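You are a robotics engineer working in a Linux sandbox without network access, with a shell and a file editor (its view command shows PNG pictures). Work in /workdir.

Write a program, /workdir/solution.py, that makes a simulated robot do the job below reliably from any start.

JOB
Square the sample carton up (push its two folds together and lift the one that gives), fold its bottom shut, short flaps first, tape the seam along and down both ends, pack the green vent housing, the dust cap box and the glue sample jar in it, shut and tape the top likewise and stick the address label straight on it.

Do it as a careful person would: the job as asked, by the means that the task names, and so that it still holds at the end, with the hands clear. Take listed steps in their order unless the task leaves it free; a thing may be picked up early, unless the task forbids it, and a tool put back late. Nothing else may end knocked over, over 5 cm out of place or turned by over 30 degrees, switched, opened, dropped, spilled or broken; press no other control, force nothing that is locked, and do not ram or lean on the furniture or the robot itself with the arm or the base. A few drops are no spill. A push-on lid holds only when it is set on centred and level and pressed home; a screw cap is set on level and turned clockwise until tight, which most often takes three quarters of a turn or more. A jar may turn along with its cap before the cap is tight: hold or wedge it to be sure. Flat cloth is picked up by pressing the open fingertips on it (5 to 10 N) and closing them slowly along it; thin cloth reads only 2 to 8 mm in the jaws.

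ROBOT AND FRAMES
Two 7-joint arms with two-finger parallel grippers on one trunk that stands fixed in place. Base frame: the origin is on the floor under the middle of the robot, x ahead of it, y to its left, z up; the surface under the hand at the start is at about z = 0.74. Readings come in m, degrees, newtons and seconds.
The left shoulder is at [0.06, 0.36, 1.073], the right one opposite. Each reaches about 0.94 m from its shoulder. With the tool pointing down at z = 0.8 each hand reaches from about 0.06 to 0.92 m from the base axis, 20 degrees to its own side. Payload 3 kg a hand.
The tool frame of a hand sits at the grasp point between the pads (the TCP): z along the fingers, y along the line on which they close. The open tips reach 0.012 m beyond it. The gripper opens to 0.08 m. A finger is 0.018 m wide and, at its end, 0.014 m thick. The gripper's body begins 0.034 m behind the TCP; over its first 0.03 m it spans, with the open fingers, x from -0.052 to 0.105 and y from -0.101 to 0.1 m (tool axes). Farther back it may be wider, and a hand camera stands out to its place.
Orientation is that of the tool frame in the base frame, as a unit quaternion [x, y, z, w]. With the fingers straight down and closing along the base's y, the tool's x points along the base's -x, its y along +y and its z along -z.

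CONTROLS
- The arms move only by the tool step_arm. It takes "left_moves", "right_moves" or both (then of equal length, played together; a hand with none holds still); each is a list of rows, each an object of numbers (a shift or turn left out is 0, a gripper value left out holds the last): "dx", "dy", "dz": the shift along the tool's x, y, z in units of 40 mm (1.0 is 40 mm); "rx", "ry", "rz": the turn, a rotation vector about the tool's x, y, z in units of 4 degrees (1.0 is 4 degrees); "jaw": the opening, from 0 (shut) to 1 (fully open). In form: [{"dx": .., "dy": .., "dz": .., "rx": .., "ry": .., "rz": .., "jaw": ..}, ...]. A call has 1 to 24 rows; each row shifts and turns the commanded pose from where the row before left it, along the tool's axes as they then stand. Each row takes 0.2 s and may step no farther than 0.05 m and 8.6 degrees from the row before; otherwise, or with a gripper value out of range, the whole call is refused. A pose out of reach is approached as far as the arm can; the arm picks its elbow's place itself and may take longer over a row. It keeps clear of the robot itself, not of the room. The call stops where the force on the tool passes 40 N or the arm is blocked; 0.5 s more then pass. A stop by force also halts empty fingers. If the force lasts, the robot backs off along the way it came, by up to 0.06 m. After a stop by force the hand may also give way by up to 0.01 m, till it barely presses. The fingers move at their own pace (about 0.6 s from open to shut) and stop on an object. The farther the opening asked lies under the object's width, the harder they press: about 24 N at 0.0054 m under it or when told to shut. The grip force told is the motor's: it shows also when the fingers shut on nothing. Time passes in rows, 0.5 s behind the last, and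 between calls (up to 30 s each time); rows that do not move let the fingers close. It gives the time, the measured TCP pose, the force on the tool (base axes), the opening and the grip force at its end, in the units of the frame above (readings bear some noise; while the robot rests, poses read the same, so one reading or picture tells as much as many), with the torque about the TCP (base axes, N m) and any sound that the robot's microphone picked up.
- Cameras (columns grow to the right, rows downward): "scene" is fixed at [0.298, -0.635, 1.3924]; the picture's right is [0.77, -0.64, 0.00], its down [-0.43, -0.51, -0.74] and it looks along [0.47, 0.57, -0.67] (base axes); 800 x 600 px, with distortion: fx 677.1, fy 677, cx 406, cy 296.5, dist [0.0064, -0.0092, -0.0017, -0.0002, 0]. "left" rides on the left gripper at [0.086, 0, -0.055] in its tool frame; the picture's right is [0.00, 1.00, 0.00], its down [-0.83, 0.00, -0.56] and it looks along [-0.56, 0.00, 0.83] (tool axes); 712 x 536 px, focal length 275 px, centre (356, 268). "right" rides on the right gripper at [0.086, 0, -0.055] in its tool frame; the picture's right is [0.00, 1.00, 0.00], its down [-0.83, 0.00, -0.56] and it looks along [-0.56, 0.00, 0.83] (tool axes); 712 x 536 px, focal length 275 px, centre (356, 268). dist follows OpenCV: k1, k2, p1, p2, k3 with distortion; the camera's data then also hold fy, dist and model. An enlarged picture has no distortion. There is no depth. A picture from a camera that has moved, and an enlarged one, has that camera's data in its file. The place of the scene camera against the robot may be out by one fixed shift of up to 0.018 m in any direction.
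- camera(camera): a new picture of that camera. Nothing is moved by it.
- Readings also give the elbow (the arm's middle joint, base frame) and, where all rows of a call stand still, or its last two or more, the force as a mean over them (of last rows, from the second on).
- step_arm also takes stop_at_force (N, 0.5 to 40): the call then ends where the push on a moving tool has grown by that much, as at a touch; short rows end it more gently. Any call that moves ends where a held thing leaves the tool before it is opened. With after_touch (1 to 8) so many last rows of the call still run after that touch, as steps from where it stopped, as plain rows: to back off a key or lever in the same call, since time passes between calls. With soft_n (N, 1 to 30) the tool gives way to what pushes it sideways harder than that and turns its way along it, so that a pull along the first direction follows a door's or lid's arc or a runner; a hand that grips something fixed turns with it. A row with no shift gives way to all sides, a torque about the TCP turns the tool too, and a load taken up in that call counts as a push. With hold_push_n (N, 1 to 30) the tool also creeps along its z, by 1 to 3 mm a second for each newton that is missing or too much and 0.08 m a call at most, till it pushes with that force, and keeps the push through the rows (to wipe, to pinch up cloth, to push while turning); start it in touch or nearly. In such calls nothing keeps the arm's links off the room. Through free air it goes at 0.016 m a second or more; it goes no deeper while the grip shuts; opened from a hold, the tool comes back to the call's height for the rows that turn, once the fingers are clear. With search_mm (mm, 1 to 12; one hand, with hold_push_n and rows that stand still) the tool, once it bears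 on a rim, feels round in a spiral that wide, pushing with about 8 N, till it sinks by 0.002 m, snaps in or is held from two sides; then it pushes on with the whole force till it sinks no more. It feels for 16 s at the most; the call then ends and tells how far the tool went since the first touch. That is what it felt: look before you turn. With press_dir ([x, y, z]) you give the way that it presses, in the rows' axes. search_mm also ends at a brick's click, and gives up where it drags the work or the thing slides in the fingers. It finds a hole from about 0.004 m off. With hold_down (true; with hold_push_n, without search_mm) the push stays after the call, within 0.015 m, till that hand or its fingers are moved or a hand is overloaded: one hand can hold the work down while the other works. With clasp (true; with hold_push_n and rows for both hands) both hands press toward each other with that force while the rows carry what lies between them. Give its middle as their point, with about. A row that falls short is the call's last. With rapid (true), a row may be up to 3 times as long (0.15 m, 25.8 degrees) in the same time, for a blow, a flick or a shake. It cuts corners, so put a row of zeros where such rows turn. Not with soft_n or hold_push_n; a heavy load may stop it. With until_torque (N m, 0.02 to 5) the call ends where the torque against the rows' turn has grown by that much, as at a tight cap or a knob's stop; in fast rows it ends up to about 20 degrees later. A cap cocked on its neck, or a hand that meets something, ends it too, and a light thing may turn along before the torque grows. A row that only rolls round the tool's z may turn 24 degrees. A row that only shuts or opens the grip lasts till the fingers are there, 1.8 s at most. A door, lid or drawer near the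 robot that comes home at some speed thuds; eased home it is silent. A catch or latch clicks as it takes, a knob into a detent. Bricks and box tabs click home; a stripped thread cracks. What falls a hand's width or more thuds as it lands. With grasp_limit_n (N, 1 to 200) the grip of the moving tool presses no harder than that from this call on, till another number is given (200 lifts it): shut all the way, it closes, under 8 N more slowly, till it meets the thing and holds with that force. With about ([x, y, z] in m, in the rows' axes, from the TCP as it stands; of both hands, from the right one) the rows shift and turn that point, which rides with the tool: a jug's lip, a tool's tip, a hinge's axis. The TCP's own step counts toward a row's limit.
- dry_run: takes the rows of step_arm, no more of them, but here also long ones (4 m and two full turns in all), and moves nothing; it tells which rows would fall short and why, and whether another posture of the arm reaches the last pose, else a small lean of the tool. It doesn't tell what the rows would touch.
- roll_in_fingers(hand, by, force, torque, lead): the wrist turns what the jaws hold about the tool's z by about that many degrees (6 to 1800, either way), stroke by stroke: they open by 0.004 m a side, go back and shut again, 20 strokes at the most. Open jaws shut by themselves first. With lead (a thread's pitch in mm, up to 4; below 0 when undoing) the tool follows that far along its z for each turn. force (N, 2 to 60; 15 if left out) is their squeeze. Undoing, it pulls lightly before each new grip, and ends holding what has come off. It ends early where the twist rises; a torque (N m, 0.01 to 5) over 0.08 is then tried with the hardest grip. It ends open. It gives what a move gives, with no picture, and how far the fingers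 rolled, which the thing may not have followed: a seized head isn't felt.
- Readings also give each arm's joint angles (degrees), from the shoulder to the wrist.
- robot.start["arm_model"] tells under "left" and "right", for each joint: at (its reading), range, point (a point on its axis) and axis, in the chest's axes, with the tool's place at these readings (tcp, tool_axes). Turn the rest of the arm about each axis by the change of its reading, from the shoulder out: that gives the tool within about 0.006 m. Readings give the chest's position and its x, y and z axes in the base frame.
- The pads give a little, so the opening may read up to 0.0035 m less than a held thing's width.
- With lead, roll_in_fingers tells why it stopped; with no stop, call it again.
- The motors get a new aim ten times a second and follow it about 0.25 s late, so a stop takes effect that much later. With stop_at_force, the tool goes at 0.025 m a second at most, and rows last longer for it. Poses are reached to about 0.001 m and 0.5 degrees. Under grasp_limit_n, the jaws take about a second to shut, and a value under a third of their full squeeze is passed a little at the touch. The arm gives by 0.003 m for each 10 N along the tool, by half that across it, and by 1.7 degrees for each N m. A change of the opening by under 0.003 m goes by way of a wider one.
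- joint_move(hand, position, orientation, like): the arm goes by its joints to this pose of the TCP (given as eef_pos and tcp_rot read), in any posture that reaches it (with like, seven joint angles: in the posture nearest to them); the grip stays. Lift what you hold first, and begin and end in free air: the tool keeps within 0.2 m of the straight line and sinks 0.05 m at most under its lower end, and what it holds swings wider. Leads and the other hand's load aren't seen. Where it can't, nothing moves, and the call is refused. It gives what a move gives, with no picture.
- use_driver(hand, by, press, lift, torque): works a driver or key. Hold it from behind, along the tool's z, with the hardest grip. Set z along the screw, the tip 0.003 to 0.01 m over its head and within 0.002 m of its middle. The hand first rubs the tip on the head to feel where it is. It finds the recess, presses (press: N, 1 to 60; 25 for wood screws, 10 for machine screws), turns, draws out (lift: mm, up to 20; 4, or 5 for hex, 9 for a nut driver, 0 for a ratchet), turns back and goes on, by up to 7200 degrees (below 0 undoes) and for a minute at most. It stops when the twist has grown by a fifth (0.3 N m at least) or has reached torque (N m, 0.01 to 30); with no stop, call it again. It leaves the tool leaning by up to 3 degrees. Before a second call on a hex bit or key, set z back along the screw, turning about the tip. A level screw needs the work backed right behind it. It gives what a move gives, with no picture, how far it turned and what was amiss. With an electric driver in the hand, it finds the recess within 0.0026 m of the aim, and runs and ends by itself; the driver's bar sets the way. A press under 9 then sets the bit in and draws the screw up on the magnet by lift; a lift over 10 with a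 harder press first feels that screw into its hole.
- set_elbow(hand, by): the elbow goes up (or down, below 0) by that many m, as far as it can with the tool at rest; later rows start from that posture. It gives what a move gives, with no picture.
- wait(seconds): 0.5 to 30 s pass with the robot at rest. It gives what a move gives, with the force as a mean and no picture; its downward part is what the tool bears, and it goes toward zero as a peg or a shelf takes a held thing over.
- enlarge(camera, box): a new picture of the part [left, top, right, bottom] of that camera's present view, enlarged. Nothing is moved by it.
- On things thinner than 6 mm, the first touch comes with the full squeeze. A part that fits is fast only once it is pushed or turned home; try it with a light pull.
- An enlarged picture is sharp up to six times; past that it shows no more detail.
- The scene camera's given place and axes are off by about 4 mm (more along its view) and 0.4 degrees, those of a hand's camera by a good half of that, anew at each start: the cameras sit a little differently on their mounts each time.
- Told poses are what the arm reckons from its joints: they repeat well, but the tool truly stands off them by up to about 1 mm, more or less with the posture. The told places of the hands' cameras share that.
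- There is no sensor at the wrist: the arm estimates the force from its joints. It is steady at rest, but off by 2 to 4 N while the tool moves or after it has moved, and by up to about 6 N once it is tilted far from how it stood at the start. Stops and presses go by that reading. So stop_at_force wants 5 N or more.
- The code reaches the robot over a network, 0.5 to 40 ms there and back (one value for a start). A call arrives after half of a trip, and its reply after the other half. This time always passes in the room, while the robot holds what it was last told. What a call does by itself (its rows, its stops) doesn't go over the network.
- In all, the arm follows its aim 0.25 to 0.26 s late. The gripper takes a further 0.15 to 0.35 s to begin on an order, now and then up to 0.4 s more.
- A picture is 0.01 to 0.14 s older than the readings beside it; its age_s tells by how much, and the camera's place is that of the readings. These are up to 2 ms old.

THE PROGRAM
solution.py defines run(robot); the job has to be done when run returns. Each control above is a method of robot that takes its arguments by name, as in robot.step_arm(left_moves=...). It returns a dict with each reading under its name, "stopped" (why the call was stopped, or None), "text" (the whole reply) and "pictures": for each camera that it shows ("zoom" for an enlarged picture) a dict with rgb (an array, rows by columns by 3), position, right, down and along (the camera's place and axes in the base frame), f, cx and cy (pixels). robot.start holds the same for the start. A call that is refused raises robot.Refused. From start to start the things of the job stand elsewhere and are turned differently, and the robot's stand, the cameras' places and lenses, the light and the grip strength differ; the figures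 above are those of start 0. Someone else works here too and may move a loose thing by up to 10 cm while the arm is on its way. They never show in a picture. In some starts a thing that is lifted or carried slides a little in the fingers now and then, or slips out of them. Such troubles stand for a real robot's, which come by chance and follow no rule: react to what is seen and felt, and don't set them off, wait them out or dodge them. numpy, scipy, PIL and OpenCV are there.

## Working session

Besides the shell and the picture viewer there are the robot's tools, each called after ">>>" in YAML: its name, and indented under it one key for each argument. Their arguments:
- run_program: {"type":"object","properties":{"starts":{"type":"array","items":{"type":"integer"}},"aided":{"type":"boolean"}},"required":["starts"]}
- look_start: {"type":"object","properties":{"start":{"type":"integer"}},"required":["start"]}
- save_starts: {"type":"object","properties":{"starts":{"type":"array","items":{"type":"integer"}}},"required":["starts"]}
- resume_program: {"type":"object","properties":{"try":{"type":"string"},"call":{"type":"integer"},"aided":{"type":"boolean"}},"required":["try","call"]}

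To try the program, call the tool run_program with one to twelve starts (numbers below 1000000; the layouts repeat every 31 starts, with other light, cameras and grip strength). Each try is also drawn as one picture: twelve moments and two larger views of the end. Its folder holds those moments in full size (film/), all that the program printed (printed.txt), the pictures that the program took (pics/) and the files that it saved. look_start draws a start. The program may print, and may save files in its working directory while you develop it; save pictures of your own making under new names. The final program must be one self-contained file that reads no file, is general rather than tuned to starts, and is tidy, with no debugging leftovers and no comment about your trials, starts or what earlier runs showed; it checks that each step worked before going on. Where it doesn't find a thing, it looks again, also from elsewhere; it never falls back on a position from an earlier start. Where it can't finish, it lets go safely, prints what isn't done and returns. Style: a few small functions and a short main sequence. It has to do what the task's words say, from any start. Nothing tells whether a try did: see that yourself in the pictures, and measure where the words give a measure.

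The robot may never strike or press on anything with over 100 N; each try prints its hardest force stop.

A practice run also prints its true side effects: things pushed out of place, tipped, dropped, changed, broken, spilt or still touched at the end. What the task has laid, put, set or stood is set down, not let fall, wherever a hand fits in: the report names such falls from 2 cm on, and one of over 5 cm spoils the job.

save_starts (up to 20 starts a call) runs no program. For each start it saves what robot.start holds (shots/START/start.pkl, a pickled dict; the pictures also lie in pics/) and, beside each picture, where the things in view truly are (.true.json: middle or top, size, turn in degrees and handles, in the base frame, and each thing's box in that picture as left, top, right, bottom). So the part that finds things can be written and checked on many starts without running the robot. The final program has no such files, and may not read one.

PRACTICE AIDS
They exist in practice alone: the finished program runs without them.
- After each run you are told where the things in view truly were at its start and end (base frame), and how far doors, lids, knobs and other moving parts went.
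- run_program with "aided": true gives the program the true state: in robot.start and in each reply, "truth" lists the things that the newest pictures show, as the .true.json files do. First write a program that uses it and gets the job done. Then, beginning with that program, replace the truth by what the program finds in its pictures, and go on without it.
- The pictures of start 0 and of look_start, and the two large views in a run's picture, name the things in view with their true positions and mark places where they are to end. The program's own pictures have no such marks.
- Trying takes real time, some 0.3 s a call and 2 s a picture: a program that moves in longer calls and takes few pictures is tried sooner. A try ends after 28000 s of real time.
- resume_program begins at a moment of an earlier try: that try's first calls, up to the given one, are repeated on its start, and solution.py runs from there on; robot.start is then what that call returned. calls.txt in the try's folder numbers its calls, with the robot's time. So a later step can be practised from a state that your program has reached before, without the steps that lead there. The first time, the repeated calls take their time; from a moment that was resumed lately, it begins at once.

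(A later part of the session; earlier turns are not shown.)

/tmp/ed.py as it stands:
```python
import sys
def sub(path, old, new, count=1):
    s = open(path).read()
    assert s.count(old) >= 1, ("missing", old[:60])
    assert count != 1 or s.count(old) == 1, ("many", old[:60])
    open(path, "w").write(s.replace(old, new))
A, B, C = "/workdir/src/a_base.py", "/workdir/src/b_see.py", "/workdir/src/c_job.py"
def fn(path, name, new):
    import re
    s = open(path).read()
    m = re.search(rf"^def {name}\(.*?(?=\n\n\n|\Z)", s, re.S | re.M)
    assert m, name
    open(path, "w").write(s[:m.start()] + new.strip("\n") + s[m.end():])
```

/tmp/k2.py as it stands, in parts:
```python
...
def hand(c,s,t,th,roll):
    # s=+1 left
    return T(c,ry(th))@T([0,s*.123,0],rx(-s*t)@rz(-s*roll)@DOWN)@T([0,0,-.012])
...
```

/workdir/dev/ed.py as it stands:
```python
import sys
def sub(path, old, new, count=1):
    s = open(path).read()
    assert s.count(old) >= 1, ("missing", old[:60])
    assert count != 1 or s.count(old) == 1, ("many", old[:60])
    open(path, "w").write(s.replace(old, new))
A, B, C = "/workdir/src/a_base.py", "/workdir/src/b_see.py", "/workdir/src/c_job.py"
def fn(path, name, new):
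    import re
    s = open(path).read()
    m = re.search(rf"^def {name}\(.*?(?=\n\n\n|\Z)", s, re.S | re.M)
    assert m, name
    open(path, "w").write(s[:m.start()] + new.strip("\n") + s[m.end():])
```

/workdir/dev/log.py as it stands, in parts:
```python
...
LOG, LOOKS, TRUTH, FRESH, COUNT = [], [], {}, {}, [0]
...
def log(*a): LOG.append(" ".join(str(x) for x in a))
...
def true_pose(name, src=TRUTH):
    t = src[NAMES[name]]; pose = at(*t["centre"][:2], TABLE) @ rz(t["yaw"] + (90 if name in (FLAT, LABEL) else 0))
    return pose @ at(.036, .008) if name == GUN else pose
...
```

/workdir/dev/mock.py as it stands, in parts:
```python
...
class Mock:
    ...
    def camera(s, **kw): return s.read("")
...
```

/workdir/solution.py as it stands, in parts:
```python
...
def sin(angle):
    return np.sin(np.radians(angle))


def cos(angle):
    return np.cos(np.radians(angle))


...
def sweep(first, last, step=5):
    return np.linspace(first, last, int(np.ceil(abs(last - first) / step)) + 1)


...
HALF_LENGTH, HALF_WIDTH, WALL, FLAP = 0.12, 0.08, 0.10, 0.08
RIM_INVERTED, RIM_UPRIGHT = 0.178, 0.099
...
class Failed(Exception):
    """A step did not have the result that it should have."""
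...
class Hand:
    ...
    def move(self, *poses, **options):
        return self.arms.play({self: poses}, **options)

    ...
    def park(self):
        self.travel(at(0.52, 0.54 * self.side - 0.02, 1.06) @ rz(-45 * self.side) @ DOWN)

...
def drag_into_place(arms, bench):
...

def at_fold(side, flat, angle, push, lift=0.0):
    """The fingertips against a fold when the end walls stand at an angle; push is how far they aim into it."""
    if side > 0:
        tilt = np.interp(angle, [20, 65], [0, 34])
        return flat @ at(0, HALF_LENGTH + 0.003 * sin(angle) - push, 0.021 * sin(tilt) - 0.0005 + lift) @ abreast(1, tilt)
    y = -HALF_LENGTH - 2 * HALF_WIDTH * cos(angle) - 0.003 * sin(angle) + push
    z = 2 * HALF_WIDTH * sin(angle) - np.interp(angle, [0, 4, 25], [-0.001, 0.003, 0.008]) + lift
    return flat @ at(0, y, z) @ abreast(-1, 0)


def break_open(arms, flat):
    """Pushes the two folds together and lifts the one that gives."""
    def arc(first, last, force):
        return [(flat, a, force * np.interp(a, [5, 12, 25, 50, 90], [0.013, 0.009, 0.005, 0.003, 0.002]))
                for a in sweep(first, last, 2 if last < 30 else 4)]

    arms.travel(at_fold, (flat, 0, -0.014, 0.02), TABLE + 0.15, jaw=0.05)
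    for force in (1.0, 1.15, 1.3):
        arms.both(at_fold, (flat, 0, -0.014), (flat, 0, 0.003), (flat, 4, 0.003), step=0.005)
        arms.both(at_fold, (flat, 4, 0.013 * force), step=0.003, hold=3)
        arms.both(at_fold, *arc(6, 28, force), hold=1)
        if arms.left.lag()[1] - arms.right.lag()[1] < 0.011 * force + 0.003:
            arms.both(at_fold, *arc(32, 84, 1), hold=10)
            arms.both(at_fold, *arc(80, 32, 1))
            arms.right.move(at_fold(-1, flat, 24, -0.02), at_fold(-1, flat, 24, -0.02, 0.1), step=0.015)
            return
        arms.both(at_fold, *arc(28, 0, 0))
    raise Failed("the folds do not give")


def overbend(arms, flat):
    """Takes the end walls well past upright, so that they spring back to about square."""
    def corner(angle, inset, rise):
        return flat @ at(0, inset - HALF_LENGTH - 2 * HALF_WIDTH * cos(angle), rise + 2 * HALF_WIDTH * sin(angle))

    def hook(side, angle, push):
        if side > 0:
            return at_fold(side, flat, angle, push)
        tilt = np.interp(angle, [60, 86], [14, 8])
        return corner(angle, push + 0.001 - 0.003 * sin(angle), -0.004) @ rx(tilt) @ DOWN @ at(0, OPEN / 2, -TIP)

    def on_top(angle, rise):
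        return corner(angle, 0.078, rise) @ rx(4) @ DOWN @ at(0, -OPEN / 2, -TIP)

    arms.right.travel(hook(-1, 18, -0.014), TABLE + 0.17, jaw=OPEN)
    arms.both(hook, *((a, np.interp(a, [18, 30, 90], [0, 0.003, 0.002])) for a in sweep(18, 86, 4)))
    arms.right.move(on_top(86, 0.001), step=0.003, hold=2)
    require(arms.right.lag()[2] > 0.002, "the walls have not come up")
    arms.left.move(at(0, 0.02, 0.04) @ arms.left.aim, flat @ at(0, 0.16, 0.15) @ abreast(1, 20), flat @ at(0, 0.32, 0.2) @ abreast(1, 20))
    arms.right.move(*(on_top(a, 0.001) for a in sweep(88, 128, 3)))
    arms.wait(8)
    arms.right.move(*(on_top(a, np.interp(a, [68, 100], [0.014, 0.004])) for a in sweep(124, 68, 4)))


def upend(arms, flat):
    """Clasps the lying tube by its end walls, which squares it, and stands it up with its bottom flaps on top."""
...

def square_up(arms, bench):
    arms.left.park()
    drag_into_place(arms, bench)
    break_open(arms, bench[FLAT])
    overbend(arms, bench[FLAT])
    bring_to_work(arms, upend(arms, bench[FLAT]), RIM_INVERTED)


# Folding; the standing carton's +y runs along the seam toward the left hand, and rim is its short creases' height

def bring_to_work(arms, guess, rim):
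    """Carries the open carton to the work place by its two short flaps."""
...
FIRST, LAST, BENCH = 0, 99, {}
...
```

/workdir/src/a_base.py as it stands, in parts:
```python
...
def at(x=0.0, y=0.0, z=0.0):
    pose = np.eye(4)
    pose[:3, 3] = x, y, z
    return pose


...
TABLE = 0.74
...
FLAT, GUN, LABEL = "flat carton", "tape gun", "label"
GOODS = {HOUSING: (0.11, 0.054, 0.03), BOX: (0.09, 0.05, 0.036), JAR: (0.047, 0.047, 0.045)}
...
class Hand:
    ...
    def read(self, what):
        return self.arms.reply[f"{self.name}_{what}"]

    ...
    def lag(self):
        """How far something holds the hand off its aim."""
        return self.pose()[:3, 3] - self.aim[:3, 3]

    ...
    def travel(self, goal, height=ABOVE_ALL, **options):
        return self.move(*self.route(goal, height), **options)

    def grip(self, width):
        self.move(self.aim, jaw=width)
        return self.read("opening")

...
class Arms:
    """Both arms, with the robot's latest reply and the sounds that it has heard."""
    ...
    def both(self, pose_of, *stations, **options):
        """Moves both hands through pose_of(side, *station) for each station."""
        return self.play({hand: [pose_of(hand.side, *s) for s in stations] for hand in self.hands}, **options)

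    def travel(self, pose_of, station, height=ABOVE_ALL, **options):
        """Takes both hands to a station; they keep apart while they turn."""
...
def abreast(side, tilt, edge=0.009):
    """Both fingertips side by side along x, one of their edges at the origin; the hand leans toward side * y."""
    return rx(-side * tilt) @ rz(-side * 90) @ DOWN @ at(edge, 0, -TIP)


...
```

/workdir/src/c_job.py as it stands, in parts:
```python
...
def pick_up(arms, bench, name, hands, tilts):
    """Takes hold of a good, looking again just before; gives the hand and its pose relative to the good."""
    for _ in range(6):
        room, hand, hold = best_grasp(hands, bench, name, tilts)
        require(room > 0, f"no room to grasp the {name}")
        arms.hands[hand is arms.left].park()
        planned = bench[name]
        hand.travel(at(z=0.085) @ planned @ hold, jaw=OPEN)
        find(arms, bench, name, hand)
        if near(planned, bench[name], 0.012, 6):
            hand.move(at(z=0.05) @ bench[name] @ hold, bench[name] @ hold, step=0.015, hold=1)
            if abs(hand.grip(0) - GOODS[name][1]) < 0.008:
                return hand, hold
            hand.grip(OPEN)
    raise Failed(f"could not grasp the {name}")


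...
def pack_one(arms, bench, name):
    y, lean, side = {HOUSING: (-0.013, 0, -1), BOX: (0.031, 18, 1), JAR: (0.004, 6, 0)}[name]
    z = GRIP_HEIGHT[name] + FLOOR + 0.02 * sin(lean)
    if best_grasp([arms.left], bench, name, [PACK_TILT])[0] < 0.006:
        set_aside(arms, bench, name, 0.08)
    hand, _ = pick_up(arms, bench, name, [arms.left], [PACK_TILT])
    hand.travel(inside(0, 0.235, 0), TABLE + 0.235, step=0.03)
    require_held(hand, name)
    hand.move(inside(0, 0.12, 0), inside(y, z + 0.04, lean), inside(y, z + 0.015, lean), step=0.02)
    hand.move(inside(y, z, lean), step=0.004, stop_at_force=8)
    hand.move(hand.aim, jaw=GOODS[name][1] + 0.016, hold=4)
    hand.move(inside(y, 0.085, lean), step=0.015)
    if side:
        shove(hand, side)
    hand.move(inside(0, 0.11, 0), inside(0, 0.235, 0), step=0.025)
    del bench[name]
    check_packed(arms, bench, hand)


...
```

```bash
cd /workdir && ls runs/048_start43/pics | head -20; cat mo; cat dev/off.py
```

```text
000_left.json
000_left.png
000_right.json
000_right.png
000_scene.json
000_scene.png
002_left.json
002_left.png
003_right.json
003_right.png
006_left.json
006_left.png
007_right.json
007_right.png
011_left.json
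011_left.png
018_left.json
018_left.png
026_left.json
026_left.png
#!/bin/bash
# mo cols width first [count] : montage of last run's pictures
cd /workdir; D=${D:-$(ls -d runs/* | tail -1)}; python3 dev/mont.py v/m.jpg $1 $2 $(ls $D/pics/*.png | grep -E "${G:-.}" | tail -n $3 | head -n ${4:-99} | sed -E "s/(${R:-left|right|zoom}).png/\1.png:r/")
import json, numpy as np, cv2, sys
exec(open('/workdir/dev/lib.py').read())
def load(path):
    p = {k: (np.array(v) if isinstance(v, list) else v) for k, v in json.load(open(path[:-4] + '.json')).items()}
    p['rgb'] = cv2.imread(path)[:, :, ::-1].copy()
    return p
def ortho(pic, M, x0, x1, y0, y1, res):
    xs = np.arange(x0, x1, res); ys = np.arange(y1, y0, -res)
    X, Y = np.meshgrid(xs, ys)
    P = np.stack([X, Y, 0 * X], -1).reshape(-1, 3) @ M[:3, :3].T + M[:3, 3]
    uv = proj(pic, P).reshape(*X.shape, 2).astype(np.float32) - .5
    return cv2.remap(pic['rgb'], uv[..., 0], uv[..., 1], cv2.INTER_LINEAR)
def grid(im, x0, x1, y0, y1, res, g):
    for x in np.arange(np.ceil(x0 / g) * g, x1, g):
        u = int(round((x - x0) / res)); cv2.putText(im, f'{x*1000:.0f}', (u - 10, 12), 0, .35, (0, 255, 255))
        for y in np.arange(np.ceil(y0 / g) * g, y1, g):
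            v = int(round((y1 - y) / res)); cv2.circle(im, (u, v), 1, (0, 255, 255), -1); cv2.putText(im, f'{y*1000:.0f}', (0, v + 3), 0, .35, (0, 255, 255))
    return im
def save(p, im): cv2.imwrite(p, np.ascontiguousarray(im[:, :, ::-1]))
def ray(pic, u, v):
    d = pic['along'] + pic['right'] * (u - pic['cx']) / pic['f'] + pic['down'] * (v - pic['cy']) / pic['f']
    return d / np.linalg.norm(d)
def tri(obs):
    A = np.zeros((3, 3)); b = np.zeros(3)
    for pic, u, v in obs:
        d = ray(pic, u, v); Q = np.eye(3) - np.outer(d, d); A += Q; b += Q @ pic['position']
    return np.linalg.solve(A, b)
exec(open('/workdir/dev/kin.py').read())
```

View /workdir/runs/048_start43/pics/011_left.png

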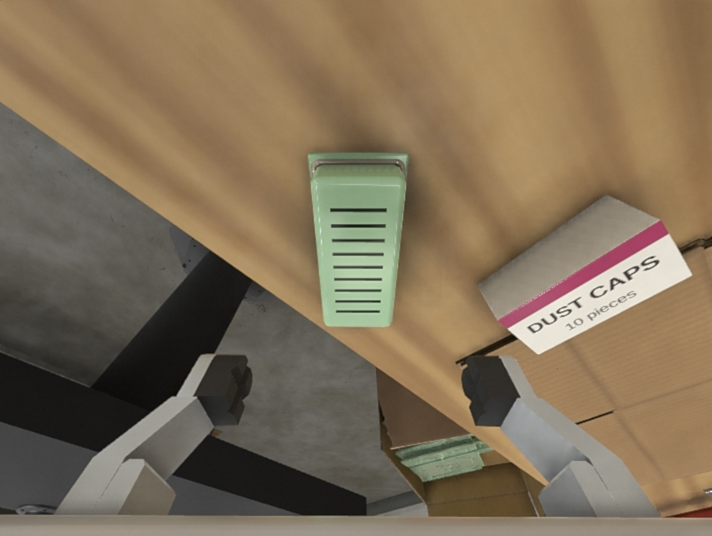

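```bash
cd /workdir && cat > /tmp/e.py <<'E'
exec(open('/workdir/dev/ed.py').read())
sub(C, "if abs(hand.grip(0) - GOODS[name][1]) < 0.008:", "if 0.04 < hand.grip(0) < 0.056:")
sub(C, "jaw=GOODS[name][1] + 0.016", "jaw=0.064")
E
python3 /tmp/e.py; ./mk aid
```

```text
(no output)
```

>>> run_program:
  starts: [43]
  aided: true

```text
start 43: the program ran to its end; ended at 80 s after 41 calls; force stops 1, the hardest at 40 N; side effects: lab carton is still touched; lab carton right is still touched; lab carton back is still touched; lab carton left is still touched; picture: runs/049_start43/film.png
truly, at the start (base frame, m): sample carton middle [0.73, -0.24, 0.742], turned -90.0 degrees; green vent housing middle [0.618, 0.028, 0.755], turned 47.0 degrees; sample carton inside top [0.685, -0.24, 0.823], turned -90.0 degrees; dust cap box middle [0.704, -0.077, 0.758], turned 6.0 degrees; glue sample jar middle [0.797, 0.133, 0.762], turned 37.0 degrees; address label middle [0.86, 0.01, 0.815], turned -90.0 degrees; sample carton back bottom flap middle [0.639, -0.4, 0.751], turned to 0.0 degrees (shut 90.0, open 0.0); sample carton front bottom flap middle [0.639, -0.24, 0.742], turned to 0.0 degrees (shut 90.0, open 0.0); sample carton left bottom flap middle [0.643, -0.2, 0.748], turned to 0.0 degrees (shut 90.0, open 0.0); sample carton back wall middle [0.73, -0.4, 0.751], turned to 178.0 degrees (shut 90.0, open 0.0); sample carton left wall middle [0.73, -0.2, 0.748], turned to 2.0 degrees (shut 90.0, open 0.0); sample carton back top flap middle [0.821, -0.4, 0.751], turned to 0.0 degrees (shut 90.0, open 0.0); sample carton front top flap middle [0.821, -0.24, 0.742], turned to 0.0 degrees (shut 90.0, open 0.0); sample carton left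 top flap middle [0.817, -0.2, 0.748], turned to 0.0 degrees (shut 90.0, open 0.0)
truly, at the end (base frame, m): sample carton middle [0.65, -0.222, 0.742], turned -91.0 degrees; green vent housing middle [0.626, 0.243, 0.755], turned 135.0 degrees; dust cap box middle [0.626, 0.112, 0.758], turned 0.0 degrees; glue sample jar middle [0.797, 0.133, 0.762], turned 37.0 degrees; address label middle [0.86, 0.01, 0.815], turned -90.0 degrees; sample carton left wall middle [0.651, -0.182, 0.748], turned to 2.0 degrees (shut 90.0, open 0.0); sample carton right wall middle [0.648, -0.422, 0.745], turned to 2.0 degrees (shut 90.0, open 0.0); sample carton left bottom flap middle [0.563, -0.181, 0.748], turned to 0.0 degrees (shut 90.0, open 0.0); sample carton left top flap middle [0.738, -0.183, 0.748], turned to 0.0 degrees (shut 90.0, open 0.0); sample carton right bottom flap middle [0.561, -0.421, 0.745], turned to -0.1 degrees (shut 90.0, open 0.0); sample carton right top flap middle [0.736, -0.423, 0.745], turned to -0.0 degrees (shut 90.0, open 0.0); sample carton back wall middle [0.649, -0.382, 0.751], turned to 178.0 degrees (shut 90.0, open 0.0); sample carton front bottom flap middle [0.559, -0.221, 0.742], turned to 0.1 degrees (shut 90.0, open 0.0); sample carton back bottom flap middle [0.557, -0.381, 0.751], turned to 0.1 degrees (shut 90.0, open 0.0); sample carton back top flap middle [0.74, -0.383, 0.751], turned to 0.1 degrees (shut 90.0, open 0.0); sample carton front top flap middle [0.742, -0.223, 0.742], turned to 0.0 degrees (shut 90.0, open 0.0)
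truly, parts that move: sample carton back bottom flap turns from 90 (shut) to 0 (open) degrees: 0 at the start, 0 to 0.1 on the way, 0.1 at the end; sample carton front bottom flap turns from 90 (shut) to 0 (open) degrees: 0 at the start, 0 to 0.1 on the way, 0.1 at the end; sample carton left bottom flap turns from 90 (shut) to 0 (open) degrees: 0 at the start, 0 to 0 on the way, 0 at the end; sample carton back wall turns from 90 (shut) to 0 (open) degrees: 178 at the start, 178 to 178 on the way, 178 at the end; sample carton left wall turns from 90 (shut) to 0 (open) degrees: 2 at the start, 2 to 2 on the way, 2 at the end; sample carton back top flap turns from 90 (shut) to 0 (open) degrees: 0 at the start, 0 to 0.1 on the way, 0.1 at the end; sample carton front top flap turns from 90 (shut) to 0 (open) degrees: 0 at the start, 0 to 0 on the way, 0 at the end; sample carton left top flap turns from 90 (shut) to 0 (open) degrees: 0 at the start, 0 to 0 on the way, 0 at the end
Stopped: stopped in row 6 (left hand): the force on the tool passed its limit at 40 N (the readings are from after the stop); the commanded pose is now the measured one. Not done: square the carton up, fold the bottom, tape the bottom, turn the carton over, pack the goods, fold the top, tape the top, stick the label on.
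```

```bash
cd /workdir && cat > lg <<'E'
#!/bin/bash
# lg first last : log lines of the last run (env D) by call number, without joints
cd /workdir; D=${D:-$(ls -d runs/* | tail -1)}
awk -v a=${1:-0} -v b=${2:-9999} '/^#/{n=substr($1,2)+0} n>=a&&n<=b' $D/log.txt | sed -E "${Q:-s/ q\([^)]*\)//g}" | cut -c1-${W:-230}
E
chmod +x lg; ./lg 27 41 | head -30; cat dev/sq.py | head -70
```

```text
#27 47s travel<park L[521,520,1061] e1,0,1 F0,2,2 o79.8 | c[730,-240,742 -90 0] w2 b?,-0,?,0 t?,?,?,?
#28 50s travel<drag_into_place R[702,-319,994] e-1,1,-1 F-1,1,0 o80.0 | c[730,-240,742 -90 0] w2 b0,-0,0,0 t0,?,0,0
#30 52s travel<drag_into_place R[729,-351,773] e-1,-1,-1 F0,1,0 o80.0 | c[730,-240,742 -90 0] w2 b0,?,0,0 t0,?,0,0
#31 53s drag_into_place<square_up R[729,-351,765] e-1,-1,6 F-7,0,16 o79.8 | c[731,-240,742 -90 0] w2 b0,?,0,0 t0,?,0,0
#32 58s drag_into_place<square_up R[648,-331,765] e3,-1,6 F5,0,13 o79.8 | c[651,-220,742 -90 0] w2 b0,?,0,0 t0,?,0,0
#33 60s travel<drag_into_place R[617,-299,993] e-1,1,-2 F-1,1,-1 o80.0 | c[650,-220,742 -90 0] w2 b0,?,0,0 t0,?,0,0
#35 65s travel<break_open L[648,-78,771] e-2,-1,0 F-2,2,0 o49.7 R[649,-524,771] e-1,-1,-2 F0,2,0 o49.9 | c[650,-220,742 -90 0] w2 b0,?,0,0 t0,?,0,0
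#36 68s break_open<square_up L[649,-92,752] e-1,2,0 F0,9,5 o49.7 R[648,-509,758] e-2,-3,-2 F0,-4,-1 o50.1 | c[649,-221,743 -90 1] w2 b0,?,0,0 t0,?,0,0
#37 70s break_open<square_up L[650,-93,752] e0,11,0 F-6,29,10 o49.7 R[648,-510,759] e-2,-14,-1 F0,-26,0 o50.1 | c[651,-222,744 -91 1] w2 b0,?,0,0 t0,?,0,0
#38 73s break_open<square_up L[650,-87,753] e0,6,0 F-3,19,6 o49.7 R[649,-499,820] e-1,-12,1 F0,-22,3 o50.1 | c[650,-215,763 -91 10] w2 b0,?,0,0 t0,?,0,0
#39 76s break_open<square_up L[648,-92,752] e-2,-1,0 F0,4,3 o49.7 R[649,-510,752] e-1,-1,-1 F-1,0,0 o49.9 | c[649,-220,742 -90 0] w2 b0,?,0,0 t0,?,0,0
#40 79s break_open<square_up L[649,-92,752] e-1,2,0 F-1,9,5 o49.7 R[648,-509,758] e-2,-4,-3 F0,-4,-1 o50.1 | c[649,-221,743 -90 1] w2 b0,?,0,0 t0,?,0,0
   ! 41 break_open<square_up stopped in row 6 (left hand): the force on the tool passed its limit at 40 N (the readings are from after the stop); the commanded pose is now the measured one
#41 80s break_open<square_up L[651,-93,752] e0,0,0 F-2,4,2 o49.7 R[647,-511,759] e0,0,0 F0,-1,-1 o49.9 | c[650,-222,742 -91 0] w2 b0,?,0,0 t0,?,0,0
FAILED      ~~~~~~~~~^^^^^^^^^^^^^^^^^^^^^^^^^^^^^^^^^^^^^^^^^^^^^^^^^^^^^^^^^^^^^^^^^^^^^^^^^^^^^^^^^^^^^^
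  File "solution.py", line 805, in _play
    try: return _play0(self, paths, *a, **kw)
                ~~~~~~^^^^^^^^^^^^^^^^^^^^^^^
  File "solution.py", line 222, in play
    require(stopped and "as was asked" in stopped, stopped or "a pose is out of reach")
    ~~~~~~~^^^^^^^^^^^^^^^^^^^^^^^^^^^^^^^^^^^^^^^^^^^^^^^^^^^^^^^^^^^^^^^^^^^^^^^^^^^^
  File "solution.py", line 131, in require
    raise Failed(complaint)
<run_path>.Failed: stopped in row 6 (left hand): the force on the tool passed its limit at 40 N (the readings are from after the stop); the commanded pose is now the measured one


def cframe(b):
    c = b.T["sample carton"]
    return T([c["centre"][0], c["centre"][1], TABLE], rz(c["yaw"] + 90))

def drag(b, C, C1):
    at = lambda C, z: C @ T([0, -.11, z + .012], DOWN)
    b.go(right=at(C, .06), jaw=.08)
    b.go(right=at(C, .018), step=.02)
    b.go(right=at(C, .007), step=.004, hold=1, tag="press")
    b.go(right=at(C1, .007), step=.008, turn=2, tag="drag"); b.state()
    b.go(right=at(C1, .06))

def lstop(C, t, y=.1205, z=.001):
    return C @ T([0, y, z + .018 * sin(t)], rx(-t) @ rz(-90) @ DOWN) @ T([.009, 0, -.012])
def rside(C, y, z, t=0):
    return C @ T([0, y, z], rx(t) @ rz(90) @ DOWN) @ T([.009, 0, -.012])
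def rpad(C, y, z, t):
    return C @ T([0, y, z], rx(t) @ DOWN) @ T([0, .04, -.012])
def rtop(C, a, dz, t):
    return C @ T([0, -.12 - .16 * cos(a) + .078, .006 + .16 * sin(a) + dz], rx(t) @ DOWN) @ T([0, -.04, -.012])

def stage1(b, C):
    b.go(left=lstop(C, 0, .135, .08), right=rside(C, -.292, .08), jaw=.05)
    b.go(left=lstop(C, 0, .135, .015), right=rside(C, -.292, .015))
    b.go(left=lstop(C, 0, .135, -.001), right=rside(C, -.292, .001), step=.006)
    b.go(left=lstop(C, 0, .117, -.001), right=rside(C, -.277, .001), step=.004, tag="touch")
    b.go(right=rside(C, -.277, .008))
    b.go(left=lstop(C, 0, .107, -.001), right=rside(C, -.267, .008), step=.003, hold=2, tag="push"); b.state()
    def both(a):
        over = np.interp(a, [5, 12, 25, 50, 90], [.013, .009, .005, .003, .002])
        return (lstop(C, np.interp(a, [20, 65], [0, 34]), .12 + .003 * sin(a) - over, np.interp(a, [20, 65], [-.001, .001])),
                rside(C, -.12 - .16 * cos(a) - .003 * sin(a) + over, .16 * sin(a) - np.interp(a, [5, 25], [.004, .008])))
    for aa in (np.arange(6, 21, 2), np.arange(20, 61, 4), np.arange(60, 85, 4), np.arange(80, 49, -5), np.arange(50, 34, -5), np.arange(35, 19, -5)):
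        L, R = zip(*[both(a) for a in aa])
        b.go(left=L, right=R, tag="arc"); b.state()
    b.go(right=[rside(C, -.29, .06), rside(C, -.29, .16)]); b.state()

def palm(M, s, half, t, th=0):
    # fingertips on the wall at y = s*half of frame M; camera outward; t: tilt from the wall
    return M @ T([0, 0, 0], ry(th)) @ T([0, s * half, 0], rx(-s * t) @ rz(-s * 90) @ DOWN) @ T([.009 * np.clip((90 - t) / 10, -1, 1), 0, -.012])

def tube(b):
    c = lambda n: np.array(b.T[n]["centre"])
    print("   fresh", [k for k in b.fresh if "wall" in k or k == "sample carton"])
    return (c("sample carton") + c("back wall")) / 2

def upend(b, C):
    c = tube(b)
    M = T(c, C[:3, :3])
    both = lambda M, half, t=48, th=-45: dict(left=palm(M, 1, half, t, th), right=palm(M, -1, half, t, th))
    b.go(**both(T([0, 0, .12]) @ M, .2, 20, 0), jaw=.04)
    b.go(**both(T([0, 0, .08]) @ M, .15))
    b.go(**both(M, .14))
    b.go(**both(M, .118), step=.005, tag="clasp"); b.state()
    path = [both(T([0, 0, .085]) @ M @ T(R=ry(a)), .118) for a in np.arange(0, 91, 5)]
    b.go(left=[p["left"] for p in path], right=[p["right"] for p in path], step=.02, tag="turn"); b.state()
    b.pic("scene")
    M = T([c[0], c[1], TABLE + .132], M[:3, :3] @ ry(90))
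    b.go(**both(M, .118), step=.008, tag="down"); b.state()
    b.go(**both(M, .15), step=.008); b.state()
    b.go(**both(T([0, 0, .08]) @ M, .19))
    b.go(**both(T([0, 0, .2]) @ M, .19, 0, -90))
```

```bash
cd /workdir && ls runs | head -30 | tr '\n' ' '; for r in runs/00[3-6]* runs/01[1-5]*; do echo "== $r"; grep -n -A3 -E "push|touch" $r/printed.txt | cut -c1-210 | head -12; done | head -110
```

```text
003_start4 004_start4 005_start21 006_start21 007_start21 008_start21 009_start21 010_start21 011_start17 012_start17 013_start17 014_start17 015_start17 016_start17 017_start17 018_start17 019_start17 020_start17 021_start17 022_start17 023_start17 024_start17 025_start17 026_start17 027_start17 028_start17 029_start17 030_start17 031_start17 032_start17 == runs/003_start4
== runs/004_start4
== runs/005_start21
5:#5 6s touch l [ 0.7182 -0.0288  0.7838] e[ 3.7 -1.5 39.6] a5.6 F[0.6, 1.7, 0.5] o0.05 q[4, 61, 30, 81, 14, 30, -85] stopped in row 4 (left hand): the force on the tool changed by as much as was asked; the com
6-#6 7s still l [ 0.7181 -0.0285  0.7836] e[-0.1  0.3 -0.2] a0.5 F[-0.4, 2.4, 1.7] o0.05 q[4, 62, 30, 81, 14, 30, -85]
7-#7 8s  l [ 0.7215 -0.0287  0.781 ] e[ 7.  -1.4 23.8] a3.6 F[-0.3, 2.5, -0.5] o0.05 q[3, 63, 31, 80, 14, 30, -87] stops so far: 1, the hardest at 40 N stopped in row 1 (left hand): the force on the tool passed
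8-#8 9s press r [ 0.7072 -0.4747  0.752 ] e[0.5 0.3 3. ] a0.2 F[1.4, 2.7, 3.2] o0.0499 q[-12, 46, 3, 99, -4, 34, -97] stops so far: 1, the hardest at 40 N
--
14:#15 16s touch r [ 0.7065 -0.4468  0.7551] e[-0.7 -1.8  1.1] a0.4 F[2.5, -4.4, -1.9] o0.05 q[-10, 46, 3, 101, -4, 34, -94] stops so far: 1, the hardest at 40 N
15-   STATE  ([0.711, -0.158, 0.742], -91.0, 0) {'btf': 0.0, 'bw': 178.0, 'fbf': 0.0, 'ftf': 0.0, 'lbf': 0.0, 'ltf': 0.0, 'lw': 2.0, 'rbf': -0.0, 'rtf': -0.0, 'rw': 2.0}
16-y0 -0.275
17-#16 19s arc r [ 0.707  -0.439   0.7973] e[-0.4 -5.2  1.1] a0.4 F[1.2, -10.2, -0.1] o0.05 q[-10, 40, 3, 103, -4, 37, -93] stops so far: 1, the hardest at 40 N
== runs/006_start21
7:#4 9s touch r [ 0.7073 -0.4505  0.7534] e[ 0.1 -5.5  0.4] a0.3 F[1.3, 1.3, -0.1] o0.05 q[-10, 46, 3, 100, -4, 34, -95] stopped in row 15 (right hand): the force on the tool changed by as much as was asked; th
8-   STATE  ([0.711, -0.162, 0.742], -91.0, 0) {'bbf': 0.0, 'btf': 0.0, 'bw': 178.0, 'ftf': 0.0, 'lbf': 0.0, 'ltf': 0.0, 'lw': 2.0, 'rbf': -0.0, 'rtf': -0.0, 'rw': 2.0}
9-y0 -0.2805393048016229
10:#8 10s push r [ 0.7076 -0.4505  0.7534] e[ 0.5 -1.   0.4] a0.2 F[2.2, -2.3, -0.7] o0.05 q[-11, 46, 3, 100, -4, 34, -95]
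11-   STATE  ([0.711, -0.162, 0.742], -91.0, 0) {'bbf': 0.0, 'btf': 0.0, 'bw': 178.0, 'fbf': 0.0, 'ftf': 0.0, 'lbf': 0.0, 'ltf': 0.0, 'lw': 2.0, 'rbf': -0.0, 'rtf': -0.0, 'rw': 2.0}
12:#9 12s push r [ 0.7072 -0.4502  0.7534] e[ 0.1 -1.7  0.4] a0.2 F[1.9, -2.4, -1.3] o0.05 q[-11, 46, 3, 101, -4, 34, -95]
13-   STATE  ([0.711, -0.162, 0.742], -91.0, 0) {'bbf': 0.0, 'btf': 0.0, 'bw': 178.0, 'fbf': 0.0, 'ftf': 0.0, 'lbf': 0.0, 'ltf': 0.0, 'lw': 2.0, 'rbf': -0.0, 'rtf': -0.0, 'rw': 2.0}
14:#10 13s push r [ 0.7071 -0.4496  0.7535] e[-0.1 -2.1  0.5] a0.2 F[1.3, -3.0, -2.0] o0.05 q[-11, 46, 3, 101, -4, 34, -95]
15-   STATE  ([0.711, -0.161, 0.742], -91.0, 0) {'bbf': 0.0, 'btf': 0.0, 'bw': 178.0, 'fbf': 0.0, 'ftf': -0.0, 'lbf': 0.0, 'ltf': 0.0, 'lw': 2.0, 'rbf': -0.0, 'rtf': -0.0, 'rw': 2.0}
16:#11 14s push r [ 0.7071 -0.4493  0.7535] e[-0.1 -2.8  0.5] a0.2 F[1.1, -4.8, -1.4] o0.05 q[-11, 46, 3, 101, -4, 34, -95]
17-   STATE  ([0.711, -0.161, 0.742], -91.0, 0) {'bbf': 0.0, 'btf': 0.0, 'bw': 178.0, 'fbf': 0.0, 'ftf': -0.0, 'lbf': 0.0, 'ltf': 0.0, 'lw': 2.0, 'rbf': -0.0, 'rtf': -0.0, 'rw': 2.0}
18:#12 15s push r [ 0.7067 -0.4485  0.7533] e[-0.5 -3.   0.3] a0.2 F[2.4, -5.3, -2.0] o0.05 q[-11, 46, 3, 101, -4, 34, -94]
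== runs/011_start17
14:#10 14s touch l [686 -90 752] e[2 3 1] a0.2 F[-1  9  2] o0.0501 q[ 27  69  15  58 -17  55 -48]
15:#10 14s touch r [ 678 -462  764] e[ 0 -4  1] a0.3 F[-1 -9 -1] o0.0801 q[-19  42   8 106  11  35 -20]
16-   ST  ([0.683, -0.22, 0.742], -91.0, 0) wall 2.0 bottom(l,r,f,b) 0.0 0.0 ? 0.0 top(l,r,f,b) 0.0 -0.0 0.1 0.0
17:#11 16s push l [687 -92 752] e[ 3 10  1] a0.7 F[-3 24  5] o0.0501 q[ 27  70  15  56 -18  57 -48]
18:#11 16s push r [ 678 -462  775] e[  0 -13   3] a1.2 F[  0 -22  -2] o0.0801 q[-18  41   7 107  10  36 -19]
19-   ST  ([0.684, -0.22, 0.745], -91.0, 2) wall 2.0 bottom(l,r,f,b) 0.0 0.0 ? 0.0 top(l,r,f,b) 0.0 -0.0 0.1 0.0
20-#12 18s arc l [687 -88 752] e[3 6 1] a0.3 F[-1 14  3] o0.0501 q[ 27  69  15  58 -17  56 -48]
21-#12 18s arc r [ 678 -456  815] e[  0 -11   2] a1.0 F[  1 -19   2] o0.0801 q[-18  36   8 108  10  39 -18]
== runs/012_start17
== runs/013_start17
13:#10 14s touch l [682 -78 752] e[1 3 1] a0.5 F[-3  8  2] o0.0501 q[ 26  66  15  63 -17  53 -48]
14:#10 14s touch r [ 681 -496  754] e[ 0 -3  1] a0.5 F[ 2 -8 -1] o0.0501 q[-27  45  14 105 -19  33 -90]
15-#11 14s  r [ 681 -496  761] e[ 0 -3  1] a0.5 F[ 1 -6 -2] o0.0501 q[-27  44  14 105 -19  33 -90]
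16:#12 16s push l [684 -80 752] e[ 3 11  1] a1.1 F[-7 30  9] o0.0501 q[ 26  67  15  61 -18  54 -48]
17:#12 16s push r [ 681 -496  762] e[  0 -14   2] a1.2 F[  1 -25  -2] o0.0501 q[-26  44  14 105 -19  33 -89]
18-   ST  ([0.684, -0.209, 0.742], -91.0, 0) wall 5.1 bottom(l,r,f,b) 0.0 -0.0 0.1 0.0 top(l,r,f,b) 0.0 -0.0 ? 0.0
19-#13 18s arc l [683 -79 752] e[2 5 1] a0.7 F[-1 15  4] o0.0501 q[ 26  66  15  62 -17  53 -48]
20-#13 18s arc r [ 681 -488  803] e[ 0 -7  3] a0.8 F[  2 -12   2] o0.0501 q[-27  38  16 107 -18  36 -90]
== runs/014_start17
== runs/015_start17
```

```bash
cd /workdir
cat > dev/x1.py <<'E'

def _run(robot):
    arms = Arms(robot); robot.camera(camera="scene")
    def pose(side, flat, cfg, push, lift=0.0, up=0.0):
        tl, zl, tr, zr = cfg[:4]
        if side > 0: return flat @ at(0, .12 - push, zl / 1000 + up) @ abreast(1, tl)
        return flat @ at(0, -.28 + push, zr / 1000 + lift + up) @ abreast(-1, tr)
    first = True
    for cfg in CFG:
        flat = true_pose(FLAT)
        if first: arms.travel(pose, (flat, cfg, -.014, 0, .02), TABLE + .15, jaw=.05); first = False
        arms.both(pose, (flat, cfg, -.012, 0, .004), (flat, cfg, -.012), hold=1)
        out = [f"z{arms.left.lag()[2]*1000:.1f}/{arms.right.lag()[2]*1000:.1f}"]
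        arms.both(pose, (flat, cfg, .003), step=.005)
        for p in (4, 6, 8, 10, 12):
            arms.both(pose, (flat, cfg, p / 1000, cfg[4] / 1000), hold=2)
            w = (FRESH.get("left wall") or FRESH["right wall"])["now"]
            out.append(f"{p}:{(arms.left.read('force')[1] - arms.right.read('force')[1]) / 2:.0f}N,w{w:.1f},c{(FRESH['sample carton']['centre'][2] - .742) * 1000:.0f}")
            if w > 4: break
        print(cfg, *out)
        arms.both(pose, (flat, cfg, -.012, cfg[4] / 1000), step=.005, hold=2)
CFG = [(0, -.5, 0, 1, 0), (0, -.5, 0, 1, 4), (10, 3, 25, 9.3, 0), (10, 3, 25, 9.3, 4), (15, 4, 25, 10.5, 4), (5, 1.2, -10, 1, 4), (10, 3, 0, 8.5, 4), (10, 3, 0, 1, 4), (20, 5, 30, 9, 4), (-10, -.5, -10, 1, 4), (0, -.5, 25, 9.3, 4), (10, 3, 12, 8, 4)]
E
./mk aid dev/x1.py
```

```text
(no output)
```

>>> resume_program:
  try: "049_start43"
  call: 34
  aided: true

```text
start 43: the program ran to its end; ended at 104 s after 34 calls; force stops 1, the hardest at 40 N; side effects: none; picture: runs/050_start43/film.png
truly, at the start (base frame, m): sample carton middle [0.73, -0.24, 0.742], turned -90.0 degrees; green vent housing middle [0.618, 0.028, 0.755], turned 47.0 degrees; sample carton inside top [0.685, -0.24, 0.823], turned -90.0 degrees; dust cap box middle [0.704, -0.077, 0.758], turned 6.0 degrees; glue sample jar middle [0.797, 0.133, 0.762], turned 37.0 degrees; address label middle [0.86, 0.01, 0.815], turned -90.0 degrees; sample carton back bottom flap middle [0.639, -0.4, 0.751], turned to 0.0 degrees (shut 90.0, open 0.0); sample carton front bottom flap middle [0.639, -0.24, 0.742], turned to 0.0 degrees (shut 90.0, open 0.0); sample carton left bottom flap middle [0.643, -0.2, 0.748], turned to 0.0 degrees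 (shut 90.0, open 0.0); sample carton back wall middle [0.73, -0.4, 0.751], turned to 178.0 degrees (shut 90.0, open 0.0); sample carton left wall middle [0.73, -0.2, 0.748], turned to 2.0 degrees (shut 90.0, open 0.0); sample carton back top flap middle [0.821, -0.4, 0.751], turned to 0.0 degrees (shut 90.0, open 0.0); sample carton front top flap middle [0.821, -0.24, 0.742], turned to 0.0 degrees (shut 90.0, open 0.0); sample carton left top flap middle [0.817, -0.2, 0.748], turned to 0.0 degrees (shut 90.0, open 0.0)
truly, at the end (base frame, m): green vent housing middle [0.626, 0.243, 0.755], turned 135.0 degrees; sample carton inside top [0.605, -0.224, 0.823], turned -90.0 degrees; dust cap box middle [0.626, 0.112, 0.758], turned 0.0 degrees; glue sample jar middle [0.797, 0.133, 0.762], turned 37.0 degrees; address label middle [0.86, 0.01, 0.815], turned -90.0 degrees; sample carton left wall middle [0.65, -0.184, 0.748], turned to 2.0 degrees (shut 90.0, open 0.0); sample carton right wall middle [0.65, -0.424, 0.745], turned to 2.0 degrees (shut 90.0, open 0.0); sample carton left bottom flap middle [0.562, -0.184, 0.748], turned to 0.0 degrees (shut 90.0, open 0.0); sample carton left top flap middle [0.737, -0.184, 0.748], turned to 0.0 degrees (shut 90.0, open 0.0); sample carton right top flap middle [0.737, -0.424, 0.745], turned to -0.0 degrees (shut 90.0, open 0.0); sample carton right bottom flap middle [0.562, -0.424, 0.745], turned to -0.0 degrees (shut 90.0, open 0.0); sample carton back wall middle [0.65, -0.384, 0.751], turned to 178.0 degrees (shut 90.0, open 0.0); sample carton front bottom flap middle [0.558, -0.224, 0.742], turned to 0.1 degrees (shut 90.0, open 0.0); sample carton front top flap middle [0.741, -0.224, 0.742], turned to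 0.0 degrees (shut 90.0, open 0.0); sample carton back top flap middle [0.741, -0.384, 0.751], turned to 0.0 degrees (shut 90.0, open 0.0); sample carton back bottom flap middle [0.558, -0.384, 0.751], turned to 0.0 degrees (shut 90.0, open 0.0)
truly, parts that move: sample carton back bottom flap turns from 90 (shut) to 0 (open) degrees: 0 at the start, 0 to 0 on the way, 0 at the end; sample carton front bottom flap turns from 90 (shut) to 0 (open) degrees: 0 at the start, 0 to 0.1 on the way, 0.1 at the end; sample carton left bottom flap turns from 90 (shut) to 0 (open) degrees: 0 at the start, 0 to 0 on the way, 0 at the end; sample carton back wall turns from 90 (shut) to 0 (open) degrees: 178 at the start, 175.9 to 178 on the way, 178 at the end; sample carton left wall turns from 90 (shut) to 0 (open) degrees: 2 at the start, 2 to 4.1 on the way, 2 at the end; sample carton back top flap turns from 90 (shut) to 0 (open) degrees: 0 at the start, 0 to 0 on the way, 0 at the end; sample carton front top flap turns from 90 (shut) to 0 (open) degrees: 0 at the start, 0 to 0 on the way, 0 at the end; sample carton left top flap turns from 90 (shut) to 0 (open) degrees: 0 at the start, 0 to 0 on the way, 0 at the end
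(0, -0.5, 0, 1, 0) z0.5/-0.1 4:7N,w2.0,c0 6:12N,w2.0,c0 8:16N,w2.0,c0 10:19N,w2.0,c0 12:24N,w2.5,c0
(0, -0.5, 0, 1, 4) z0.2/0.2 4:7N,w2.0,c1 6:10N,w2.0,c1 8:15N,w2.0,c1 10:19N,w2.0,c1 12:22N,w2.0,c1
(10, 3, 25, 9.3, 0) z0.2/0.2 4:7N,w2.0,c0 6:11N,w2.0,c0 8:15N,w2.2,c0 10:18N,w2.5,c0 12:22N,w2.7,c0
(10, 3, 25, 9.3, 4) z0.2/0.4 4:7N,w2.0,c1 6:11N,w3.6,c0 8:14N,w4.1,c0
CRASH
```

```bash
cd /workdir && ./lg 16 40 | cut -c1-200 | head -20; ls runs/050_start43/film | tr '\n' ' '
```

```text
#16 81s  L[651,-94,752] e1,8,1 F-2,19,5 o49.9 R[650,-511,758] e0,-11,1 F1,-19,0 o50.1 | c[651,-223,743 -91 1] w2 b0,?,0,0 t0,?,0,0
#17 82s  L[652,-94,752] e1,10,1 F-4,24,6 o49.9 R[650,-511,758] e0,-13,1 F0,-21,0 o50.1 | c[651,-223,743 -91 1] w2 b0,?,0,0 t0,?,0,0
#18 84s  L[649,-80,752] e-1,-1,0 F-2,-2,1 o49.7 R[650,-523,757] e0,-1,0 F-1,0,0 o49.9 | c[650,-222,742 -90 0] w2 b0,?,0,0 t0,?,0,0
#19 86s  L[650,-79,754] e-1,0,0 F0,2,0 o49.7 R[650,-528,757] e0,-1,0 F0,1,1 o49.9 | c[650,-222,742 -90 0] w2 b0,?,0,0 t0,?,0,0
#20 87s  L[650,-92,753] e0,2,0 F-1,8,2 o49.7 R[650,-516,757] e0,-3,0 F2,-6,0 o49.9 | c[650,-223,742 -90 0] w2 b0,?,0,0 t0,?,0,0
#21 88s  L[650,-92,753] e0,3,0 F-2,9,1 o49.7 R[650,-516,757] e0,-5,1 F2,-6,-1 o49.9 | c[650,-223,742 -90 0] w2 b0,?,0,0 t0,?,0,0
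#22 89s  L[650,-92,753] e0,5,0 F-2,12,2 o49.7 R[650,-516,757] e0,-7,1 F2,-9,0 o49.9 | c[651,-223,742 -90 0] w2 b0,?,0,0 t0,?,0,0
#23 90s  L[651,-93,753] e1,6,0 F-3,17,4 o49.7 R[650,-516,757] e0,-9,1 F0,-14,0 o49.9 | c[651,-223,742 -90 0] w2 b0,?,0,0 t0,?,0,0
#24 91s  L[651,-93,753] e1,8,0 F-2,20,4 o49.7 R[650,-516,758] e0,-11,2 F1,-16,0 o49.9 | c[651,-224,742 -90 0] w2 b0,?,0,0 t0,?,0,0
#25 92s  L[652,-94,753] e2,9,0 F-2,24,5 o49.7 R[650,-516,759] e0,-13,3 F1,-20,0 o49.9 | c[651,-224,742 -90 0] w3 b0,?,0,0 t0,?,0,0
#26 94s  L[649,-79,753] e-1,0,0 F-1,1,1 o49.7 R[650,-528,757] e0,-1,0 F1,1,1 o49.9 | c[650,-223,742 -90 0] w2 b0,?,0,0 t0,?,0,0
#27 95s  L[649,-80,754] e-1,0,0 F-1,1,2 o49.7 R[651,-529,757] e1,-1,0 F1,1,1 o49.9 | c[650,-223,742 -90 0] w2 b0,?,0,0 t0,?,0,0
#28 96s  L[650,-94,753] e0,2,0 F-1,6,1 o49.7 R[650,-517,756] e0,-4,0 F0,-5,0 o49.9 | c[650,-224,742 -90 0] w2 b0,?,0,0 t0,?,0,0
#29 98s  L[650,-94,753] e0,2,0 F0,8,1 o49.7 R[650,-517,761] e0,-5,1 F1,-6,0 o49.9 | c[650,-225,743 -90 1] w2 b0,?,0,0 t0,?,0,0
#30 99s  L[651,-94,754] e1,4,0 F0,12,3 o49.7 R[650,-517,761] e0,-7,0 F1,-10,0 o49.9 | c[651,-225,742 -90 0] w4 b0,?,0,0 t0,?,0,0
#31 100s  L[651,-94,754] e1,6,0 F0,15,3 o49.7 R[650,-517,762] e0,-9,2 F2,-13,0 o49.9 | c[651,-225,742 -90 0] w4 b0,?,0,0 t0,?,0,0
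#32 102s  L[649,-81,753] e-1,-1,0 F-1,1,-1 o49.7 R[650,-530,760] e0,-1,0 F0,1,1 o49.9 | c[650,-224,742 -90 0] w2 b0,?,0,0 t0,?,0,0
#33 103s  L[650,-81,754] e0,0,1 F-2,2,1 o49.7 R[650,-530,758] e0,-1,0 F2,0,1 o49.9 | c[650,-224,742 -90 0] w2 b0,?,0,0 t0,?,0,0
   ! 34  stopped in row 3 (left hand): the force on the tool passed its limit at 40 N (the readings are from after the stop); the commanded pose is now the measured one
#34 104s  L[649,-85,754] e0,0,0 F0,2,1 o49.7 R[651,-526,758] e0,0,0 F1,1,1 o49.9 | c[650,-224,742 -90 0] w2 b0,?,0,0 t0,?,0,0
00_0s.png 01_13s.png 02_23s.png 03_40s.png 04_47s.png 05_60s.png 06_60s.png 07_71s.png 08_77s.png 09_88s.png 10_94s.png 11_104s.png 
```

```bash
cd /workdir
cat > /tmp/e.py <<'E'
exec(open('/workdir/dev/ed.py').read())
fn(C, "at_fold", '''
def at_fold(side, flat, angle, push, lift=0.0):
    """The fingertips' edges on the folds' creases when the end walls stand at an angle.

    The left hand is the stop; push is how far the right hand aims into its fold.
    """
    if side > 0:
        tilt = np.interp(angle, [20, 65], [10, 34])
        z = 0.018 * sin(tilt) + np.interp(angle, [4, 10], [-0.0005, 0.0012])
        return flat @ at(0, HALF_LENGTH + 0.003 * sin(angle), z + lift) @ abreast(1, tilt)
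    y, z = push - HALF_LENGTH - 2 * HALF_WIDTH * cos(angle), 0.003 + 2 * HALF_WIDTH * sin(angle)
    return flat @ at(0, y, z + lift) @ abreast(-1, np.interp(angle, [10, 60], [20, 0]))
''')
fn(C, "break_open", '''
def break_open(arms, flat):
    """Pushes the two folds together and lifts the one that gives."""
    def arc(first, last, push=0.018):
        return [(flat, a, np.interp(a, [8, 25, 50, 90], [push, 0.011, 0.007, 0.005]))
                for a in sweep(first, last, 2 if last < 30 else 4)]

    arms.travel(at_fold, (flat, 2, -0.022, 0.02), TABLE + 0.15, jaw=0.05)
    for push in (0.018, 0.022, 0.026):
        arms.both(at_fold, (flat, 2, -0.022), (flat, 2, 0.008), (flat, 4, push), step=0.004, hold=2)
        arms.both(at_fold, *arc(6, 28, push), hold=1)
        if arms.left.lag()[1] - arms.right.lag()[1] < 0.015:
            arms.both(at_fold, *arc(32, 84), hold=10)
            arms.both(at_fold, *arc(80, 32))
            arms.right.move(at_fold(-1, flat, 24, -0.02), at_fold(-1, flat, 24, -0.02, 0.1), step=0.015)
            return
        arms.both(at_fold, *arc(28, 2, 0.004))
    raise Failed("the folds do not give")
''')
sub(C, "[0, 0.003, 0.002])) for a in sweep(18, 86, 4)", "[0, 0.006, 0.004])) for a in sweep(18, 86, 4)")
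fn(C, "square_up", '''
def square_up(arms, bench):
    arms.left.park()
    drag_into_place(arms, bench)
    against_stop = bench[FLAT] @ at(0, 0.007)
    break_open(arms, against_stop)
    overbend(arms, against_stop)
    bring_to_work(arms, upend(arms, against_stop), RIM_INVERTED)
''')
E
python3 /tmp/e.py; grep "^==" runs/049_start43/log.txt | tail -1
cat > rs <<'E'
#!/bin/bash
# rs rundir stepno [last] [mode] : builds solution.py to resume that run at the beginning of a step; prints the call number
cd /workdir; L=$(grep "^==" runs/$1*/log.txt | grep -F "$2" | tail -1); N=$(python3 -c "print(['find','clear','square','fold the b','tape the b','turn','pack','fold the t','tape the t','stick'].index('$2'))")
PRE="FIRST,LAST=$N,${3:-99};BENCH={${L#*\{}" ./mk ${4:-aid} $5; echo "${L%%\{*}"
E
chmod +x rs; ./rs 049 square
```

```text
== square the carton up (call 26) {'vent housing': (0.626, 0.243, 135.0), 'dust cap box': (0.626, 0.112, 0.0), 'glue jar': (0.797, 0.133, 37.0), 'tape gun': (0.7881, -0.6519, 10.0), 'label': (0.86, 0.01, 0.0), 'flat carton': (0.73, -0.24, 0.0)}
== square the carton up (call 26) 
```

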